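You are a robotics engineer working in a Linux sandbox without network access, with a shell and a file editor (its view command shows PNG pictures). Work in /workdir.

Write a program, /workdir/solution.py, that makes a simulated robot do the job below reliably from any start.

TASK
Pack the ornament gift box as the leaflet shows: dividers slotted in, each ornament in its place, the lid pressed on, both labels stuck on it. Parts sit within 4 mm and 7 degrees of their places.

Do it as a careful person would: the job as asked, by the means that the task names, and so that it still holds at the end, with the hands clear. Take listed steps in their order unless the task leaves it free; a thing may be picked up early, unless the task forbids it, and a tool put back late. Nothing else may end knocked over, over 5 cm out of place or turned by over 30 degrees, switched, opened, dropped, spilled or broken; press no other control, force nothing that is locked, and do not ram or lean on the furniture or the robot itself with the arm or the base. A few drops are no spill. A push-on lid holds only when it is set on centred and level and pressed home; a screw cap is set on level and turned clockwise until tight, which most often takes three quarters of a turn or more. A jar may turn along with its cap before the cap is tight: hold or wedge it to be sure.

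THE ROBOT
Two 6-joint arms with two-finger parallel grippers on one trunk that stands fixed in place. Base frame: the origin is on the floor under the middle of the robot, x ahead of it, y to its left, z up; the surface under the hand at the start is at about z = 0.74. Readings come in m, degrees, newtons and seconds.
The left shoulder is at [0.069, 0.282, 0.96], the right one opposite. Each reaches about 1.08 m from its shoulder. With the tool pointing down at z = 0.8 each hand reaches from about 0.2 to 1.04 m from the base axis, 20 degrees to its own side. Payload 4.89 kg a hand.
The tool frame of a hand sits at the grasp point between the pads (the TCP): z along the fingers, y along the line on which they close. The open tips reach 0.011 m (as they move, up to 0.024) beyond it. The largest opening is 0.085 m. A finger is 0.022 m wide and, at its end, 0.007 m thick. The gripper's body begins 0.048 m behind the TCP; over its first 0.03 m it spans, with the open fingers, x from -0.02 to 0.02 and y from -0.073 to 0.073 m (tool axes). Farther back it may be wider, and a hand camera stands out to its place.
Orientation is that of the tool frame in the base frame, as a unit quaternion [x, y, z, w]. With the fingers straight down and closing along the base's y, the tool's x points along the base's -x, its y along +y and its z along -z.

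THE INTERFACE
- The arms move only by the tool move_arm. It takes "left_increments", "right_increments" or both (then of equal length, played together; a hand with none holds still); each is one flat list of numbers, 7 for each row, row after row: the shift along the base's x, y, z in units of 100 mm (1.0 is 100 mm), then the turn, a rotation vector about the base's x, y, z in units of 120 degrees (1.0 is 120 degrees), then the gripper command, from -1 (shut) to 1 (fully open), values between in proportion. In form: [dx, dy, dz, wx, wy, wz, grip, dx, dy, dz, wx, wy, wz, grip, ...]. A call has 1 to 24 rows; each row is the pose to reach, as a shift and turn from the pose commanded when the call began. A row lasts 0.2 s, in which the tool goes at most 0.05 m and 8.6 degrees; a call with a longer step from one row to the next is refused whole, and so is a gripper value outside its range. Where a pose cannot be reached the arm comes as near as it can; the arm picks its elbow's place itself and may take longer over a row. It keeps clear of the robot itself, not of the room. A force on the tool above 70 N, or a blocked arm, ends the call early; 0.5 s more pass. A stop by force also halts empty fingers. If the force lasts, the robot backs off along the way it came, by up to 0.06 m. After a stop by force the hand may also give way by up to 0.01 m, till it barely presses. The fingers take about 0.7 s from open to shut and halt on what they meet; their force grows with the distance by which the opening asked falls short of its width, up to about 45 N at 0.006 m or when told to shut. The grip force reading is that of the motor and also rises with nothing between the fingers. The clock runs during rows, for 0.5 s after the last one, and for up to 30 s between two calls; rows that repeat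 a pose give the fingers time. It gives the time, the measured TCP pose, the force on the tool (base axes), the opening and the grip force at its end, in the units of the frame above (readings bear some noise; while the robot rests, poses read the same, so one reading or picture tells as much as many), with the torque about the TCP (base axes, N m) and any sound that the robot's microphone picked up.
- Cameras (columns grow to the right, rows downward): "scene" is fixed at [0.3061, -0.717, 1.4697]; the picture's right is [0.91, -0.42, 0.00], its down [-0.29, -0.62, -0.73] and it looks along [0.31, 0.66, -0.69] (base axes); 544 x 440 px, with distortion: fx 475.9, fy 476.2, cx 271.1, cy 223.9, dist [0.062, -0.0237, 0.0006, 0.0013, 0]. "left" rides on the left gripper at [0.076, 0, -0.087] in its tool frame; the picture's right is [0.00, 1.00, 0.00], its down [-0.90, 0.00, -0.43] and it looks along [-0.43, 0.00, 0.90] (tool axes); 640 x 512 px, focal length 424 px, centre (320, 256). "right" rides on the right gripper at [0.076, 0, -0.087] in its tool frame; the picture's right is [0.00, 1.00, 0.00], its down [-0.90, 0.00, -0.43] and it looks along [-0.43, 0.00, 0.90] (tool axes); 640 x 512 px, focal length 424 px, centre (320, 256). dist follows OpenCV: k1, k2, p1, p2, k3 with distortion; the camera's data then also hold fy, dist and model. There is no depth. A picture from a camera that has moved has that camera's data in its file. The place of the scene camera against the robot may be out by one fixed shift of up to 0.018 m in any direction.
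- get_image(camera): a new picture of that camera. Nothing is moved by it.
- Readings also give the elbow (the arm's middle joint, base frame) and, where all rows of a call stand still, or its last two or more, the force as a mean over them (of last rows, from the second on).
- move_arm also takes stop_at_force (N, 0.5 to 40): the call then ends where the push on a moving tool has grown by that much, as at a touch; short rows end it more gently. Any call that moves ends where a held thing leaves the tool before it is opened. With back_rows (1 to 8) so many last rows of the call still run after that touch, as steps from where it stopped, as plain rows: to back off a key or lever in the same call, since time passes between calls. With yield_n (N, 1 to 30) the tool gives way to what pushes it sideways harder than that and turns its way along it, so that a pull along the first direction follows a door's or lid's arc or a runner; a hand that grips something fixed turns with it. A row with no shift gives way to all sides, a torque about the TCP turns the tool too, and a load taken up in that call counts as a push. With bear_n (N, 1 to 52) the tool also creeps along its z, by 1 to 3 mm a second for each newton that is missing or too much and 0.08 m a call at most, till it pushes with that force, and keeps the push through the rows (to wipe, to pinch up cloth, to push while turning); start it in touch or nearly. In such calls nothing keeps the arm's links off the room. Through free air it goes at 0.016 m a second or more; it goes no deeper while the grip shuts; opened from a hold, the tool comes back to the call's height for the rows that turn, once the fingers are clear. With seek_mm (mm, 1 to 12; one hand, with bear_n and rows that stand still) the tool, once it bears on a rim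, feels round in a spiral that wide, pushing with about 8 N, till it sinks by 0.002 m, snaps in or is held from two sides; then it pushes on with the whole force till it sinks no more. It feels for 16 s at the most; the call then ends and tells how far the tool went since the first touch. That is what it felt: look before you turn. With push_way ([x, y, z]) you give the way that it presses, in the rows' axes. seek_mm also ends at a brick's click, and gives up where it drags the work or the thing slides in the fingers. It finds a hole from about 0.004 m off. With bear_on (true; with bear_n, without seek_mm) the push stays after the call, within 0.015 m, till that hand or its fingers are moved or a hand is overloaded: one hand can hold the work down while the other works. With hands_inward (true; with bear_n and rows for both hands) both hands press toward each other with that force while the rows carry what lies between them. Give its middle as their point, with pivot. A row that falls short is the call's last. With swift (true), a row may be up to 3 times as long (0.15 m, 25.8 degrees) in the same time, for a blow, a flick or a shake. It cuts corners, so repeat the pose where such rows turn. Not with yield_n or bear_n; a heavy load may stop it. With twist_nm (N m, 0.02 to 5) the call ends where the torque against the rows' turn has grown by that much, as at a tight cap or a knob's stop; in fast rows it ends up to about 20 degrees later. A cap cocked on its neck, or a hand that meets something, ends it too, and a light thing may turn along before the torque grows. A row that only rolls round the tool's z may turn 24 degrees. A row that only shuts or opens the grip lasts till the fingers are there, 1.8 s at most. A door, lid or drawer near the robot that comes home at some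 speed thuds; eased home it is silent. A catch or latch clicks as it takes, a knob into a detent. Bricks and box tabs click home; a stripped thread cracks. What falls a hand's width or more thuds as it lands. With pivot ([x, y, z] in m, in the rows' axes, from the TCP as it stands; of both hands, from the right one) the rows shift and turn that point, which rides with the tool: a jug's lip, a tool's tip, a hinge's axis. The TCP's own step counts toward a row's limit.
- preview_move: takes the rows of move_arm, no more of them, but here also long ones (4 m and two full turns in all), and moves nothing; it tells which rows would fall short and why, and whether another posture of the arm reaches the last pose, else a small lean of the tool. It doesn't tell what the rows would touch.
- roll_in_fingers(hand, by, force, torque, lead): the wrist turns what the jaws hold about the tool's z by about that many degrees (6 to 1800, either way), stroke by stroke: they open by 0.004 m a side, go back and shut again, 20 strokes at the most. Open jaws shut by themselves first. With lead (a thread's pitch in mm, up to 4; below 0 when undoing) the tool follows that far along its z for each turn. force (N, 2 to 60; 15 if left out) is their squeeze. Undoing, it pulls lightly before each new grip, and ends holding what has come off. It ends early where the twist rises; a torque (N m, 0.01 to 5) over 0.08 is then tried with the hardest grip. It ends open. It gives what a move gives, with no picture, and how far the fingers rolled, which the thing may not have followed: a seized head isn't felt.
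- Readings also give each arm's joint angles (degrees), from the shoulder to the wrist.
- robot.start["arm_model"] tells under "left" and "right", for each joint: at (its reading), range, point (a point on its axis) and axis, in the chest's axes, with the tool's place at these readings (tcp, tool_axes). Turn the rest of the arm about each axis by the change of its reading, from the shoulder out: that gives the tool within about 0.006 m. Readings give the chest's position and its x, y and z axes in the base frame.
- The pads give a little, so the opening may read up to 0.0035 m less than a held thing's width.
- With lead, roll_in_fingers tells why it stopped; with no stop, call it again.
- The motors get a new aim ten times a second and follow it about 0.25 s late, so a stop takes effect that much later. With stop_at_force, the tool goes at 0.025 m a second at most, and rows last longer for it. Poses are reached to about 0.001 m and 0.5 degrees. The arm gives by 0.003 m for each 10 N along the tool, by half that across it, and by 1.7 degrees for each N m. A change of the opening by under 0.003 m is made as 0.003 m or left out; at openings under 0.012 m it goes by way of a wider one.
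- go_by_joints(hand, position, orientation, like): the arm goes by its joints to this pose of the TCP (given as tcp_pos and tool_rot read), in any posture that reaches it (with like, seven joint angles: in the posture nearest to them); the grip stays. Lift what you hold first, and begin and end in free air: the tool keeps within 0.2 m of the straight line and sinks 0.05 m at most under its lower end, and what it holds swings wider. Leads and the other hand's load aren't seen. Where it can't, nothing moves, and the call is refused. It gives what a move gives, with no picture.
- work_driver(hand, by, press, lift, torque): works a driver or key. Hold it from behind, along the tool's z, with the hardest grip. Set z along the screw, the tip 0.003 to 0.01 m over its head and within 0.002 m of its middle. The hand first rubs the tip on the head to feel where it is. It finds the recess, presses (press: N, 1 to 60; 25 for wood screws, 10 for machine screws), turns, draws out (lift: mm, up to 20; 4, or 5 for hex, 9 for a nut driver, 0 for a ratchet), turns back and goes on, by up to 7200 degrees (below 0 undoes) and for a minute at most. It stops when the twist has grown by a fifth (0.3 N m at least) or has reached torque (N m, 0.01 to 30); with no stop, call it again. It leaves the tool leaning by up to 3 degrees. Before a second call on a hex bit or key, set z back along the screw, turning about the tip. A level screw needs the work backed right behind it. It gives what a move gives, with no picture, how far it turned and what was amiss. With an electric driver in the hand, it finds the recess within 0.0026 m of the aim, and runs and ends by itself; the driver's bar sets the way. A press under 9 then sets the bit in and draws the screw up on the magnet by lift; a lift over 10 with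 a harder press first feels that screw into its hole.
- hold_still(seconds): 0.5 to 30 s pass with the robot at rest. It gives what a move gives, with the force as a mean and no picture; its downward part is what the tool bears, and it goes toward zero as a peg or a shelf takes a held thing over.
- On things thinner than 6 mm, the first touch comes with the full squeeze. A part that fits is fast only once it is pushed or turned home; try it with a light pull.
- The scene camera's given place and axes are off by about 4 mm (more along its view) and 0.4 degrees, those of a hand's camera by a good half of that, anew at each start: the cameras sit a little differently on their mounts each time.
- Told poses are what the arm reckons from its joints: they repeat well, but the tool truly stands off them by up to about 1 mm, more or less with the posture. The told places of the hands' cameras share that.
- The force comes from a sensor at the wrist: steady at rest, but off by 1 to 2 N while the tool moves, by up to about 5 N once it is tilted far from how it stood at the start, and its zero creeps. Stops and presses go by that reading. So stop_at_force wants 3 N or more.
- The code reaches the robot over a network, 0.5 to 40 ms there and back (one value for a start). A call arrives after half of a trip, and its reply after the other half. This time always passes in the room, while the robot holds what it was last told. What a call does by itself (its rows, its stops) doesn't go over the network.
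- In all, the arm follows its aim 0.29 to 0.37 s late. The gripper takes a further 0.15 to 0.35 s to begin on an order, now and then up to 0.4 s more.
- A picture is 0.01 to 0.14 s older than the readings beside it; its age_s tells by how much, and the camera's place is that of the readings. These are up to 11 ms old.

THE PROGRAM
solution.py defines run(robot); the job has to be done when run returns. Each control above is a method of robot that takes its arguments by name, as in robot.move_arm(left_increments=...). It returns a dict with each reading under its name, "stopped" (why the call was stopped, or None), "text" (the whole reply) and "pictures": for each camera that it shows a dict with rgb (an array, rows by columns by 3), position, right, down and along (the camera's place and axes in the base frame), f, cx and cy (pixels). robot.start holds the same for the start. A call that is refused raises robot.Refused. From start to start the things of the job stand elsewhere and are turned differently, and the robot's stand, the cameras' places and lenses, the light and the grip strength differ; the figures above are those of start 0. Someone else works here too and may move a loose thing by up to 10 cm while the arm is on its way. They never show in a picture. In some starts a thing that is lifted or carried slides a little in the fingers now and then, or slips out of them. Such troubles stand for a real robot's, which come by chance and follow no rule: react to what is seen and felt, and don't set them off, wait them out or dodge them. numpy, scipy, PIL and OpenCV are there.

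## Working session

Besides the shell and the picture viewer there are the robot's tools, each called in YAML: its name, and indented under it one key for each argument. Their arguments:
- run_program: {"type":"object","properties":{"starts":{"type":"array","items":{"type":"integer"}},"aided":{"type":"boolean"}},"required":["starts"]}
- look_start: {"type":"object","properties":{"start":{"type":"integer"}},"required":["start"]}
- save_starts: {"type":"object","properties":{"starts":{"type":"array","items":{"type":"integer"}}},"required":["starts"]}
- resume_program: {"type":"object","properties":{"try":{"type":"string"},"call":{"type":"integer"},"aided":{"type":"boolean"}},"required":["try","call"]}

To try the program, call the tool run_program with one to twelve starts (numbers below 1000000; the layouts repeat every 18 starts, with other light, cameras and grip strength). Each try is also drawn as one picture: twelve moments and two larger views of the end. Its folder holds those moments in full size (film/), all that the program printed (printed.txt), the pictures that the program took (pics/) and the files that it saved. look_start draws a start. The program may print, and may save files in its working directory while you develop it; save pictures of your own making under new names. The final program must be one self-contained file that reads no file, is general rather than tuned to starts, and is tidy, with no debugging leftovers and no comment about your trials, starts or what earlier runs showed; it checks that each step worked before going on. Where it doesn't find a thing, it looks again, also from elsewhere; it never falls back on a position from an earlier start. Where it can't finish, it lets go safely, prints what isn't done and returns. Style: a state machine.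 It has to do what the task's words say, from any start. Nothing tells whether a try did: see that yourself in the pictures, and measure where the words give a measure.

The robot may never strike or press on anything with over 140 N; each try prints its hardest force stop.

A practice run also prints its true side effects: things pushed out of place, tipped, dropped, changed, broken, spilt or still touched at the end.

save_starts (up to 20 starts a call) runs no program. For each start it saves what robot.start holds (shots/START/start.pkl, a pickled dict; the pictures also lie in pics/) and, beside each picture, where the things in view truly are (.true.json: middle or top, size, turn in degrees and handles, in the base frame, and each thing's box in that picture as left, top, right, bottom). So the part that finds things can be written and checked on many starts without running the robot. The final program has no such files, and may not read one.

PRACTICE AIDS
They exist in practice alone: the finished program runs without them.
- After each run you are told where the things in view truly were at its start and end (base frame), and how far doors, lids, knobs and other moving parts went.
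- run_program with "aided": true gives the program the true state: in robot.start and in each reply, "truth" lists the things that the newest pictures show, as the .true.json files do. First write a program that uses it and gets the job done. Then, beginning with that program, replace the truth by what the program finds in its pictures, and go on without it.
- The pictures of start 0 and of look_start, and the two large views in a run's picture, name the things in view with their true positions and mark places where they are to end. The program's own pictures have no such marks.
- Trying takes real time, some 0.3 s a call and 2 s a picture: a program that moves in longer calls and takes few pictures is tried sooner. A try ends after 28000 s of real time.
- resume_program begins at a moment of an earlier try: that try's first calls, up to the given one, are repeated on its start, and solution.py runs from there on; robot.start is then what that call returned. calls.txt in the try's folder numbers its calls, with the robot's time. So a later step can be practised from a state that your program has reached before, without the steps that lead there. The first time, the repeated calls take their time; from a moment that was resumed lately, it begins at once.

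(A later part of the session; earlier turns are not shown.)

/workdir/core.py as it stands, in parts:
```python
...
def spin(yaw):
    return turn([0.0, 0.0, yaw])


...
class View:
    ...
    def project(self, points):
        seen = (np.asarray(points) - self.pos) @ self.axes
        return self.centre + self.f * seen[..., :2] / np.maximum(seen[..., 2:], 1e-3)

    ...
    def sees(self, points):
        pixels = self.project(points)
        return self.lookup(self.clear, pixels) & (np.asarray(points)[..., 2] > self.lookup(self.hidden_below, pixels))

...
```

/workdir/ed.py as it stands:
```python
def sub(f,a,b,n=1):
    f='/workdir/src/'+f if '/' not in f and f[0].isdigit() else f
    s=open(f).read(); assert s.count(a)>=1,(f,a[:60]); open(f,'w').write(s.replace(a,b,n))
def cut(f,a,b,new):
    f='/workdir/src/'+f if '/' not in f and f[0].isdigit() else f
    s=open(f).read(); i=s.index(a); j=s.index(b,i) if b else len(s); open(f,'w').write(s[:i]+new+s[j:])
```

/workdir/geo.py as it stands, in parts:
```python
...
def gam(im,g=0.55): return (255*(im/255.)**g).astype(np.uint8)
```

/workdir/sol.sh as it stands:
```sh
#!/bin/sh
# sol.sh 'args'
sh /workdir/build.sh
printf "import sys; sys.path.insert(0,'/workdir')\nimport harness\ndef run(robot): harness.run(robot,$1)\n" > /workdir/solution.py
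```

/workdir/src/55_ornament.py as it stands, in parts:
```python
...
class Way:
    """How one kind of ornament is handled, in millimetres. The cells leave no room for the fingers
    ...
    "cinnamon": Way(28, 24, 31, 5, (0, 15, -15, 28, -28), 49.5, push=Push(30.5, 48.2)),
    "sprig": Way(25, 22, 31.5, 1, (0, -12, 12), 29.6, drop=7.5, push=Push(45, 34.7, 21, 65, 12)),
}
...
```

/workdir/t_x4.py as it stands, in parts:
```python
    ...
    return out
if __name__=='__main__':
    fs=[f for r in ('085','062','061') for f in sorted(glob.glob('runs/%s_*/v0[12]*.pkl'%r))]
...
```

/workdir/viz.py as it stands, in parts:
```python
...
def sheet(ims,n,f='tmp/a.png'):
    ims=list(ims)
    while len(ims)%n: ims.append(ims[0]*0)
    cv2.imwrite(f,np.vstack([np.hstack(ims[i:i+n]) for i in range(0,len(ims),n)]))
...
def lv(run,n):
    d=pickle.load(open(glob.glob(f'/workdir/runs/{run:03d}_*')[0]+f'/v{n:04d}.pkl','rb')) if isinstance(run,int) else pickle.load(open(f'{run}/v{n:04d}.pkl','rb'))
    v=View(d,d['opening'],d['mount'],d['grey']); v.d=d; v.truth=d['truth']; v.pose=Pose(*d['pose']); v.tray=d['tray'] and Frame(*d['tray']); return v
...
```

```bash
cd /workdir; cat t_x.py; cat viz.py
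```

```text
from viz import *
import sys
run=sys.argv[1]; ns=[int(x) for x in sys.argv[2].split(',')]
ims=[]
for n in ns:
    v=lv('/workdir/runs/'+run,n); ims.append(plain(v,float(sys.argv[3]) if len(sys.argv)>3 else .8))
    print(n,[(x['name'][:14],np.round(np.array(x['centre'])*1000).tolist(),round(x['yaw']),x.get('tilt')) for x in v.truth if any(k in x['name'] for k in (sys.argv[4].split(',') if len(sys.argv)>4 else ('divider','rack','tray')))])
sheet(ims,3 if len(ims)>4 else 2)
from core import *
from geo import lp,gam
def overlay(v,O,f,measure=None,sc=1.5):
    measure=measure or measure_edges
    m=measure(v,O,f); e=misfit(v,O,f,m)
    im=np.clip(cv2.resize(gam(v.rgb[:,:,::-1],0.7)*(0.6+0.4*v.clear[...,None]),None,fx=sc,fy=sc,interpolation=cv2.INTER_CUBIC),0,255).astype(np.uint8)
    px,_,_,seen=O.in_view(v,f.pos,f.axes)
    for p in px[seen]: cv2.circle(im,tuple(((p+.5)*sc-.5).round().astype(int)),1,(255,0,0),-1)
    for p,x in zip(m[1],e): cv2.circle(im,tuple(((p+.5)*sc-.5).round().astype(int)),1,(0,255,0) if abs(x)<.8 else (0,0,255),-1)
    return im
def sheet(ims,n,f='tmp/a.png'):
    ims=list(ims)
    while len(ims)%n: ims.append(ims[0]*0)
    cv2.imwrite(f,np.vstack([np.hstack(ims[i:i+n]) for i in range(0,len(ims),n)]))
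import pickle,glob
np.set_printoptions(precision=3,suppress=True,linewidth=200)
def lv(run,n):
    d=pickle.load(open(glob.glob(f'/workdir/runs/{run:03d}_*')[0]+f'/v{n:04d}.pkl','rb')) if isinstance(run,int) else pickle.load(open(f'{run}/v{n:04d}.pkl','rb'))
    v=View(d,d['opening'],d['mount'],d['grey']); v.d=d; v.truth=d['truth']; v.pose=Pose(*d['pose']); v.tray=d['tray'] and Frame(*d['tray']); return v
def ttray(v):
    t=[x for x in v.truth or [] if 'kraft tray' in x['name']]
    return t and Frame(at_height(t[0]['centre'],RIM),v.tray.yaw+wrap(t[0]['yaw']-v.tray.yaw,180))
def plain(v,sc=1.0): return np.clip(cv2.resize(gam(v.rgb[:,:,::-1],0.7),None,fx=sc,fy=sc,interpolation=cv2.INTER_CUBIC),0,255).astype(np.uint8)
def dots(im,v,pts,col=(0,255,0),sc=1.0,r=1):
    for p in v.project(np.atleast_2d(pts)): cv2.circle(im,tuple(((p+.5)*sc-.5).round().astype(int)),r,col,-1)
    return im
```

```bash
cd /workdir && for d in runs/0[5-8]*_start*; do if [ -f $d/log.txt ]; then awk -v d=$d '/^#/{step=$0} /left the tool/{c[step]++} /slipped out/{c[step]++} END{for(s in c) print d, s, c[s]}' $d/log.txt; fi; done | grep -v "divider" | cut -c1-110 | head -70; echo; sed -n '/^#14/,/^#16/p' runs/085_start37/log.txt | cut -c1-220
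```

```text
runs/062_start25 #12 the first cinnamon bundle  @318 t=621 1
runs/062_start25 #15 the second berry sprig  @416 t=814 2
runs/062_start25 #6 the first yarn ball  @188 t=382 2
runs/062_start25 #7 the second yarn ball  @215 t=436 1
runs/062_start28 #15 the second berry sprig  @408 t=800 2
runs/062_start30 #7 the second yarn ball  @288 t=548 1
runs/067_start29 #16 the lid  @38 t=103 3
runs/069_start3 #17 the price label  @64 t=139 1
runs/069_start31 #17 the price label  @65 t=133 1
runs/085_start37 #14 the first berry sprig  @375 t=758 2

#14 the first berry sprig  @375 t=758
   find>pick @377 cpu 0
   pick>place @385 cpu 0 left lean 0 yaw -123 open 44 w 25.2 
      ! 386 stopped in row 8 (left hand): the held thing left the tool; the commanded pose is now the  w 20.4
the first berry sprig: the left arm stopped in row 8 (left hand): the held thing left the tool
   recover>check @386 cpu 0
   check>find @386 cpu 0 trayerr [-0.7 -0.2 -0. ]
   find>pick @388 cpu 0
   pick>set_aside @396 cpu 0 left lean 12 yaw -55 open 44 w 25.8 ASIDE
   set_aside>find @400 cpu 0
   find>pick @402 cpu 0
   pick>place @411 cpu 0 left lean 0 yaw -2 open 44 w 25.5 
   place>check @420 cpu 1 trayerr [-0.2 -0.2  0.1]
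   check>correct @422 cpu 0 err [ 0.8  7.5 -1.4] trayerr [-1.  -0.2  0.2] TRUE [0.5 7.3 0. ] tilt 0
   correct>check @426 cpu 0
   check>done @428 cpu 0 err [ 1.1  0.3 -0.9] trayerr [-0.7 -0.3  0.2] TRUE [0.6 0.3 0. ] tilt 0
#15 the second berry sprig  @428 t=857
   find>search @428 cpu 0
   search>find @447 cpu 2
   find>pick @449 cpu 0
   pick>place @457 cpu 0 left lean 0 yaw 56 open 44 w 25.5 
   place>check @464 cpu 0 trayerr [ 0.1 -0.4  0.2]
   check>correct @466 cpu 0 err [ 1.5 13.1 -1.1] trayerr [-0.7 -0.2  0. ] TRUE [   4.6   13.2 -180. ] tilt 109
   correct>check @470 cpu 0
   check>done @472 cpu 0 err [ 1.8  0.7 -0.4] trayerr [-0.8  0.4  0. ] TRUE [   4.4    0.2 -179. ] tilt 109
#16 the lid  @472 t=938
```

```bash
cd /workdir && cat src/30_arm.py
```

```text
# ------------------------------------------------------------------ arms

class Trouble(Exception):
    """A step did not go as planned."""


@dataclass
class Pose:
    """A tool pose. At `yaw` the hand camera looks that way and the fingers close across it;
    `lean` tips the fingers toward a level direction by its length in degrees."""
    pos: np.ndarray
    yaw: float
    lean: tuple = (0.0, 0.0, 0.0)

    @cached_property
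    def axes(self):
        return turn([self.lean[1], -self.lean[0], 0.0]) @ spin(self.yaw) @ DOWNWARD

    def shifted(self, shift):
        return replace(self, pos=self.pos + shift)

    def raised(self, height):
        return self.shifted(height * UP)

    def at_height(self, z):
        return replace(self, pos=at_height(self.pos, z))

    def backed(self, distance):
        return self.shifted(-distance * self.axes[:, 2])

    def toward(self, other, share):
        return Pose(self.pos + share * (other.pos - self.pos), self.yaw + share * (other.yaw - self.yaw),
                    np.add(self.lean, share * np.subtract(other.lean, self.lean)))


def pose_from(pos, axes, yaw_near):
    tilt = np.degrees(np.arccos(np.clip(-axes[2, 2], -1, 1)))
    lean = flat(axes[:, 2]) * tilt / (length(axes[:2, 2]) + 1e-9)
    upright = turn([-lean[1], lean[0], 0.0]) @ axes
    return Pose(np.array(pos, float), yaw_near + wrap(bearing(-upright[:, 0]) - yaw_near), lean)


def aimed(target, yaw, distance, lean=(0.0, 0.0, 0.0)):
    """The pose from which the hand camera looks straight at a target."""
    pose = Pose(np.zeros(3), yaw, lean)
    return pose.shifted(target - pose.axes @ (CAMERA_AT + distance * CAMERA_ALONG))


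def tips_at(point, yaw, lean=(0.0, 0.0, 0.0), opening=0.0):
    """The pose that has the middle between the finger tips at a point."""
    return Pose(np.array(point, float), yaw, lean).backed(tip_reach(opening))


def steps_between(start, end, step, angle):
    """Poses from after `start` to `end`, no farther apart than that step and angle."""
    change = np.degrees(Rotation.from_matrix(end.axes @ start.axes.T).magnitude())
    count = int(max(length(end.pos - start.pos) / step, max(change, abs(end.yaw - start.yaw)) / angle)) + 1
    return [start.toward(end, (k + 1) / count) for k in range(count)]


@lru_cache(maxsize=None)
def hand_spheres(opening):
    """The hand as rows of x, y, z and radius in tool axes, a safety margin included."""
    tip, half = tip_reach(opening), opening / 2
    section = [(0, 0), (6.5, 0), (6.5, 6), (13, 8), (13, 16), (0, 12), (13, 26), (13, 36), (24, 44)]
    finger = [(x, half + y * MM, tip - z * MM, 0.002) for x in span(0.011, 0.0055) for y, z in section]
    knuckle = [(x, y, z, 0.012) for x in (-0.011, 0.011) for y, z in (
        (half + 0.02, -0.026), (0.038 + 0.3 * opening, -0.045), (0.053 + 0.13 * opening, -0.064), (0.015, -0.055))]
    side = np.array(finger + knuckle)
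    return np.vstack([side, side * [1, -1, 1, 1], (0, 0, -0.1, 0.048), (0, 0, -0.14, 0.048), (0, 0, -0.19, 0.05),
                      (0.082, 0, -0.1, 0.034), (0.05, 0, -0.12, 0.03), (-0.035, 0, -0.098, 0.032)])


class Arm:
    """One arm with its gripper and camera."""
    UPPER, FORE, SIDE_STEP, WRIST, HAND = 0.425, 0.392, 0.134, 0.1, 0.242

    def __init__(self, robot, name):
        self.robot, self.name = robot, name
        self.side = 1.0 if name == "left" else -1.0
        self.base = np.array([0.06, 0.42 * self.side, 0.96])
        self.reading = robot.start
        self.partner = None
        self.mount = np.zeros(6)
        self.grey = None
        self.asked = 0.085
        self.load = None        # while it carries something: spheres round that, in tool axes
        self.park = Pose(np.array([0.4, 0.35 if name == "left" else -0.46, 1.08]), 0.0)
        self.pose = pose_from(*self._measured(), 0.0)

    def _measured(self):
        quaternion = self.reading[self.name + "_tool_rot"]
        return np.array(self.reading[self.name + "_tcp_pos"]), Rotation.from_quat(quaternion).as_matrix()

    @property
    def opening(self):
        return self.reading[self.name + "_gripper_width"]

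    @property
    def force(self):
        return np.array(self.reading[self.name + "_ft_force"])

    @property
    def actual(self):
        return pose_from(*self._measured(), self.pose.yaw)

    @property
    def holds(self):
        """Whether something keeps the fingers apart."""
        return self.opening > self.asked + 0.0009

    def outward(self, point):
        """The direction from the arm's base to a point."""
        return bearing(np.asarray(point) - self.base)

    def unwound(self, pose):
        """The same pose, its yaw counted as the wrist has to turn to it."""
        return replace(pose, yaw=self.outward(pose.pos) + wrap(pose.yaw - self.outward(pose.pos)))

    def joints(self, pose):
        """Elbow, forearm's end and the two wrist joints at a pose; None if it is out of range."""
        axes = pose.axes
        hand_root = pose.pos - self.HAND * axes[:, 2]
        radius = length(flat(hand_root - self.base))
        if radius < 0.25:
            return None
        ahead = heading(self.outward(hand_root) + self.side * np.degrees(np.arcsin(self.SIDE_STEP / radius)))
        left = np.cross(UP, ahead)
        link = np.cross(axes[:, 2], left)
        if length(link) < 0.3:
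            return None
        link /= length(link)
        roll = np.degrees(np.arctan2(np.cross(axes[:, 0], link) @ axes[:, 2], -link @ axes[:, 0]))
        wrist = hand_root - self.WRIST * link
        forearm_end = wrist + self.side * self.SIDE_STEP * left
        reach = forearm_end - self.base
        distance = length(reach)
        if not 0.17 < distance < self.UPPER + self.FORE - 0.005 or abs(roll) > 170:
            return None
        bend = np.arccos((self.UPPER ** 2 + distance ** 2 - self.FORE ** 2) / (2 * self.UPPER * distance))
        rise = np.arctan2(reach[2], reach @ ahead) + bend
        elbow = self.base + self.UPPER * (np.cos(rise) * ahead + np.sin(rise) * UP)
        return elbow, forearm_end, wrist, hand_root

    def spheres(self, pose, opening):
        """Forearm, hand and load at a pose, as rows of centre and radius; None if out of range."""
        joints = self.joints(pose)
        if joints is None:
            return None
        elbow, forearm_end, wrist, hand_root = joints
        links = np.vstack([np.linspace(elbow, forearm_end, 5), wrist, hand_root])
        hand = hand_spheres(round(opening, 3))
        hand = hand if self.load is None else np.vstack([hand, self.load])
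        return np.vstack([np.c_[links, np.full(len(links), 0.07)],
                          np.c_[pose.pos + hand[:, :3] @ pose.axes.T, hand[:, 3]]])

    def _rows(self, poses, opening):
        rows = []
        for pose in poses:
            change = Rotation.from_matrix(pose.axes @ self.pose.axes.T).as_rotvec(degrees=True)
            rows += [*(pose.pos - self.pose.pos) / 0.1, *change / 120, np.clip(opening / 0.0425 - 1, -1, 1)]
        return {self.name + "_increments": [float(value) for value in rows]}

    def _play(self, poses, opening, **options):
        """One call with a row for each pose. Returns why it stopped early, or None."""
        self.reading = self.partner.reading = self.robot.move_arm(**self._rows(poses, opening), **options)
        start, stopped = self.pose, self.reading["stopped"]
        self.pose, self.asked = poses[-1], opening
        if stopped:
            self.partner.pose, self.pose = self.partner.actual, self.actual
        if stopped and "on the row's line" in stopped:
            self.pose = min(steps_between(start, poses[-1], 0.0002, 5), key=self.distance)
        return stopped

    def distance(self, pose):
        return length(pose.pos - self.reading[self.name + "_tcp_pos"])

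    def reaches(self, *poses):
        """Whether the robot says that it can go through these poses."""
        path = [self.pose, *poses]
        rows = [row for a, b in zip(path, path[1:]) for row in steps_between(a, b, 0.4, 60)]
        try:
            return "every row is in reach" in self.robot.preview_move(**self._rows(rows, self.asked))["text"]
        except self.robot.Refused:
            return False

    def follow(self, *poses, step=0.045, opening=None, rest=1, **options):
        """Goes through the poses in straight lines. Returns why it stopped early, or None."""
        path = [self.pose, *poses]
        rows = [row for a, b in zip(path, path[1:]) for row in steps_between(a, b, step, 7.5)] + path[-1:] * rest
        while rows:
            part, rows = rows[:22], rows[22:]
            stopped = self._play(part, self.asked if opening is None else opening, **options)
            if stopped and "left the tool" in stopped and (self.load is None or self.holds):
                nearest = min(range(len(part)), key=lambda k: length(part[k].pos - self.pose.pos)
                              + 0.002 * abs(part[k].yaw - self.pose.yaw))
                rows = steps_between(self.pose, part[nearest], step, 7.5) + part[nearest + 1:] + rows
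            elif stopped:
                return stopped
        return None

    def go(self, *poses, **options):
        """As `follow`, where nothing should be in the way."""
        stopped = self.follow(*poses, **options)
        if not stopped and self.distance(self.pose) > 0.002:
            stopped = self.follow(self.pose)
        if not stopped and self.distance(self.pose) > 0.002:
            self.pose = self.actual
            stopped = self.follow(poses[-1], step=0.01)
        if stopped:
            raise Trouble(f"the {self.name} arm {stopped.split(';')[0]}")
        if self.distance(self.pose) > 0.004:
            self.pose = self.actual
            raise Trouble(f"the {self.name} arm fell short")

    def touch(self, pose, force, step=0.004):
        """Goes slowly to a pose; True if it met something with that force on the way."""
        stopped = self.follow(pose, step=step, rest=0, stop_at_force=force)
        if stopped and "force" not in stopped:
            raise Trouble(f"the {self.name} arm {stopped.split(';')[0]}")
        return bool(stopped)

    def wipe(self, stroke, force):
        """Goes sideways by a stroke, pressing down with that force, and lifts off."""
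        self.follow(self.pose.shifted(stroke), step=max(0.002, length(stroke) / 20), bear_n=force, push_way=[0, 0, -1])
        self.follow(self.pose.raised(0.05), step=0.012, rest=2)
        self.pose = self.actual

    def grip(self, opening):
        """Sets the fingers; opening them ends the carrying of a load."""
        if opening > self.asked:
            self.load = None
        self._play([self.pose] * 2, opening)

    def squeeze(self, opening, pose):
        """Closes the fingers on something at a pose and waits until they have come to rest."""
        for _ in range(6):
            before = self.opening
            if not self._play(steps_between(self.pose, pose, 0.004, 5)[:20] + [pose], opening) \
                    and abs(self.opening - before) < 0.0004:
                return

    def look(self):
        picture = self.robot.get_image(camera=self.name)["pictures"][self.name]
        return View(picture, self.opening, self.mount, self.grey)


@dataclass
class Hold:
    """How a thing sits in the fingers: the tool's pose in the thing's own frame."""
    tool: Pose

    @staticmethod
    def of(frame, pose):
        return Hold(pose_from(frame.local(pose.pos), frame.axes.T @ pose.axes, pose.yaw - frame.yaw))

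    def pose(self, arm, frame):
        """The tool's pose with the thing at a frame."""
        return arm.unwound(pose_from(frame.place(self.tool.pos), frame.axes @ self.tool.axes, 0.0))

    def frame(self, pose):
        """Where the thing is, with the tool at a pose."""
        axes = pose.axes @ self.tool.axes.T
        return frame_from(pose.pos - axes @ self.tool.pos, axes)

    def load(self, points, radius):
        """Spheres round these points of the thing, in tool axes."""
        return np.c_[(np.asarray(points) - self.tool.pos) @ self.tool.axes, np.full(len(points), radius)]
```

```bash
cd /workdir && cat > t_s.py <<'EOF'
from viz import *
import sys
def crop(v,c,half=.07,px=420,yaw=0):
    g=np.dstack(np.meshgrid(np.linspace(-half,half,px),np.linspace(half*.5,-half*.5,px//2),))
    P=c+np.dstack([g,np.zeros(g.shape[:2])])@spin(yaw).T
    uv=v.project(P).astype(np.float32)
    return np.clip(cv2.remap(gam(v.rgb[:,:,::-1],0.7).astype(np.float32),uv[...,0],uv[...,1],cv2.INTER_CUBIC),0,255).astype(np.uint8)
if __name__=='__main__':
  ims=[]
  for a in sys.argv[1:]:
    run,ns=a.split(':')
    for n in ns.split(','):
        v=lv('/workdir/runs/'+run,int(n))
        for x in v.truth:
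            if 'sprig' in x['name'] and v.sees(np.array([x['centre']])).all():
                print(run,n,{k:x[k] for k in x if k not in('box','name')})
                im=crop(v,np.array(x['centre']),yaw=x['yaw']-90); cv2.putText(im,'%s %s t%s'%(run[:3],n,x['tilt']),(3,14),0,.5,(255,255,255)); ims.append(im)
  sheet(ims,3)
EOF
ls runs/085_start37/v0[34]*.pkl | tail -22 | xargs -n1 basename | tr '\n' ' '; python3 t_s.py 085_start37:377,449,466,472,422; sed -n '/^#15/,/^#16/p' runs/062_start28/log.txt | cut -c1-200
```

```text
v0390.pkl v0402.pkl v0405.pkl v0413.pkl v0415.pkl v0422.pkl v0428.pkl v0434.pkl v0437.pkl v0439.pkl v0442.pkl v0444.pkl v0446.pkl v0449.pkl v0451.pkl v0460.pkl v0466.pkl v0472.pkl v0475.pkl v0477.pkl v0485.pkl v0487.pkl 085_start37 377 {'centre': [0.856, 0.285, 0.758], 'size': [0.032, 0.102, 0.029], 'yaw': 148.0, 'tilt': 0, 'foot_top_z': [0.744, 0.773]}
085_start37 377 {'centre': [1.008, 0.29, 0.754], 'size': [0.032, 0.102, 0.029], 'yaw': 35.0, 'tilt': 0, 'foot_top_z': [0.74, 0.769]}
085_start37 449 {'centre': [0.735, 0.126, 0.758], 'size': [0.032, 0.102, 0.029], 'yaw': -19.0, 'tilt': 106, 'foot_top_z': [0.735, 0.782]}
085_start37 449 {'centre': [0.696, -0.039, 0.758], 'size': [0.032, 0.102, 0.029], 'yaw': 179.0, 'tilt': 0, 'foot_top_z': [0.744, 0.773]}
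085_start37 466 {'centre': [0.752, -0.036, 0.759], 'size': [0.032, 0.102, 0.029], 'yaw': 179.0, 'tilt': 109, 'foot_top_z': [0.739, 0.779]}
085_start37 466 {'centre': [0.695, -0.039, 0.758], 'size': [0.032, 0.102, 0.029], 'yaw': 179.0, 'tilt': 0, 'foot_top_z': [0.744, 0.773]}
085_start37 472 {'centre': [0.739, -0.036, 0.759], 'size': [0.032, 0.102, 0.029], 'yaw': 180.0, 'tilt': 109, 'foot_top_z': [0.739, 0.779]}
085_start37 472 {'centre': [0.695, -0.039, 0.758], 'size': [0.032, 0.102, 0.029], 'yaw': 179.0, 'tilt': 0, 'foot_top_z': [0.744, 0.773]}
085_start37 422 {'centre': [0.689, -0.039, 0.758], 'size': [0.032, 0.102, 0.029], 'yaw': 179.0, 'tilt': 0, 'foot_top_z': [0.744, 0.773]}
#15 the second berry sprig  @408 t=800
   find>pick @410 cpu 0
   pick>set_aside @419 cpu 1 left lean 12 yaw 158 open 44 w 26.0 ASIDE
   set_aside>find @425 cpu 0
   find>pick @427 cpu 0
   pick>place @435 cpu 0 left lean 0 yaw -164 open 44 w 25.6 
      ! 436 stopped in row 16 (left hand): the held thing left the tool; the commanded pose is now the w 20.4
the second berry sprig: the left arm stopped in row 16 (left hand): the held thing left the tool
   recover>check @436 cpu 0
   check>find @436 cpu 0 trayerr [-0.3  0.5  0.1]
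   find>search @436 cpu 0
   search>find @455 cpu 3
   find>pick @457 cpu 0
the second berry sprig: no arm can take it
   recover>check @457 cpu 0
   check>find @457 cpu 0 trayerr [-0.3  0.5  0.1] TRUE [  3.9   3.5 176. ] tilt 109
   find>pick @459 cpu 0
the second berry sprig: no arm can take it
   recover>check @459 cpu 0
   check>find @459 cpu 0 trayerr [-0.3  0.5  0.1] TRUE [  3.9   3.5 176. ] tilt 109
   find>pick @461 cpu 0
the second berry sprig: no arm can take it
   recover>check @461 cpu 0
   check>find @461 cpu 0 trayerr [-0.3  0.5  0.1] TRUE [  3.9   3.5 176. ] tilt 109
   find>pick @463 cpu 0
the second berry sprig: no arm can take it
   recover>check @463 cpu 0
   check>find @463 cpu 0 trayerr [-0.3  0.5  0.1] TRUE [  3.9   3.5 176. ] tilt 109
   find>pick @465 cpu 0
the second berry sprig: no arm can take it
#16 the lid  @465 t=1018
```

View /workdir/tmp/a.png

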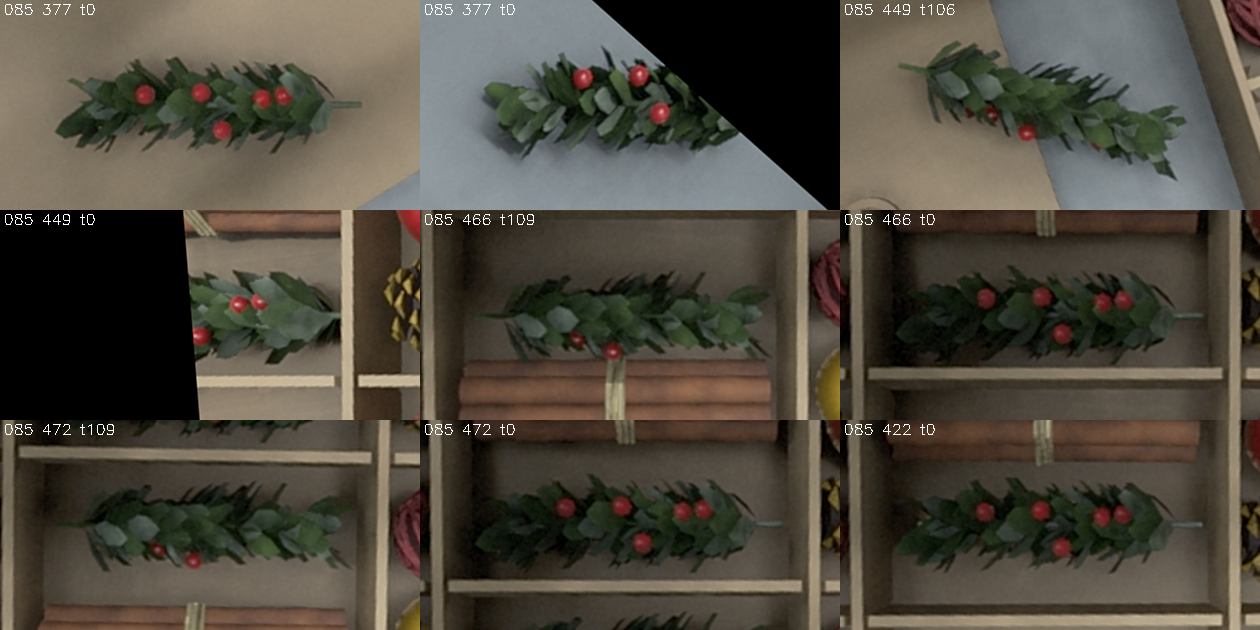

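```bash
cd /workdir && python3 - <<'EOF'
from ed import *
sub('55_ornament.py','Way(25, 22, 31.5, 1, (0, -12, 12), 29.6, drop=7.5,','Way(25, 22, 31.5, 4.5, (0, -12, 12), 29.6, drop=11,')
EOF
sh sol.sh "" && cat solution.py
```

```text
import sys; sys.path.insert(0,'/workdir')
import harness
def run(robot): harness.run(robot,)
```

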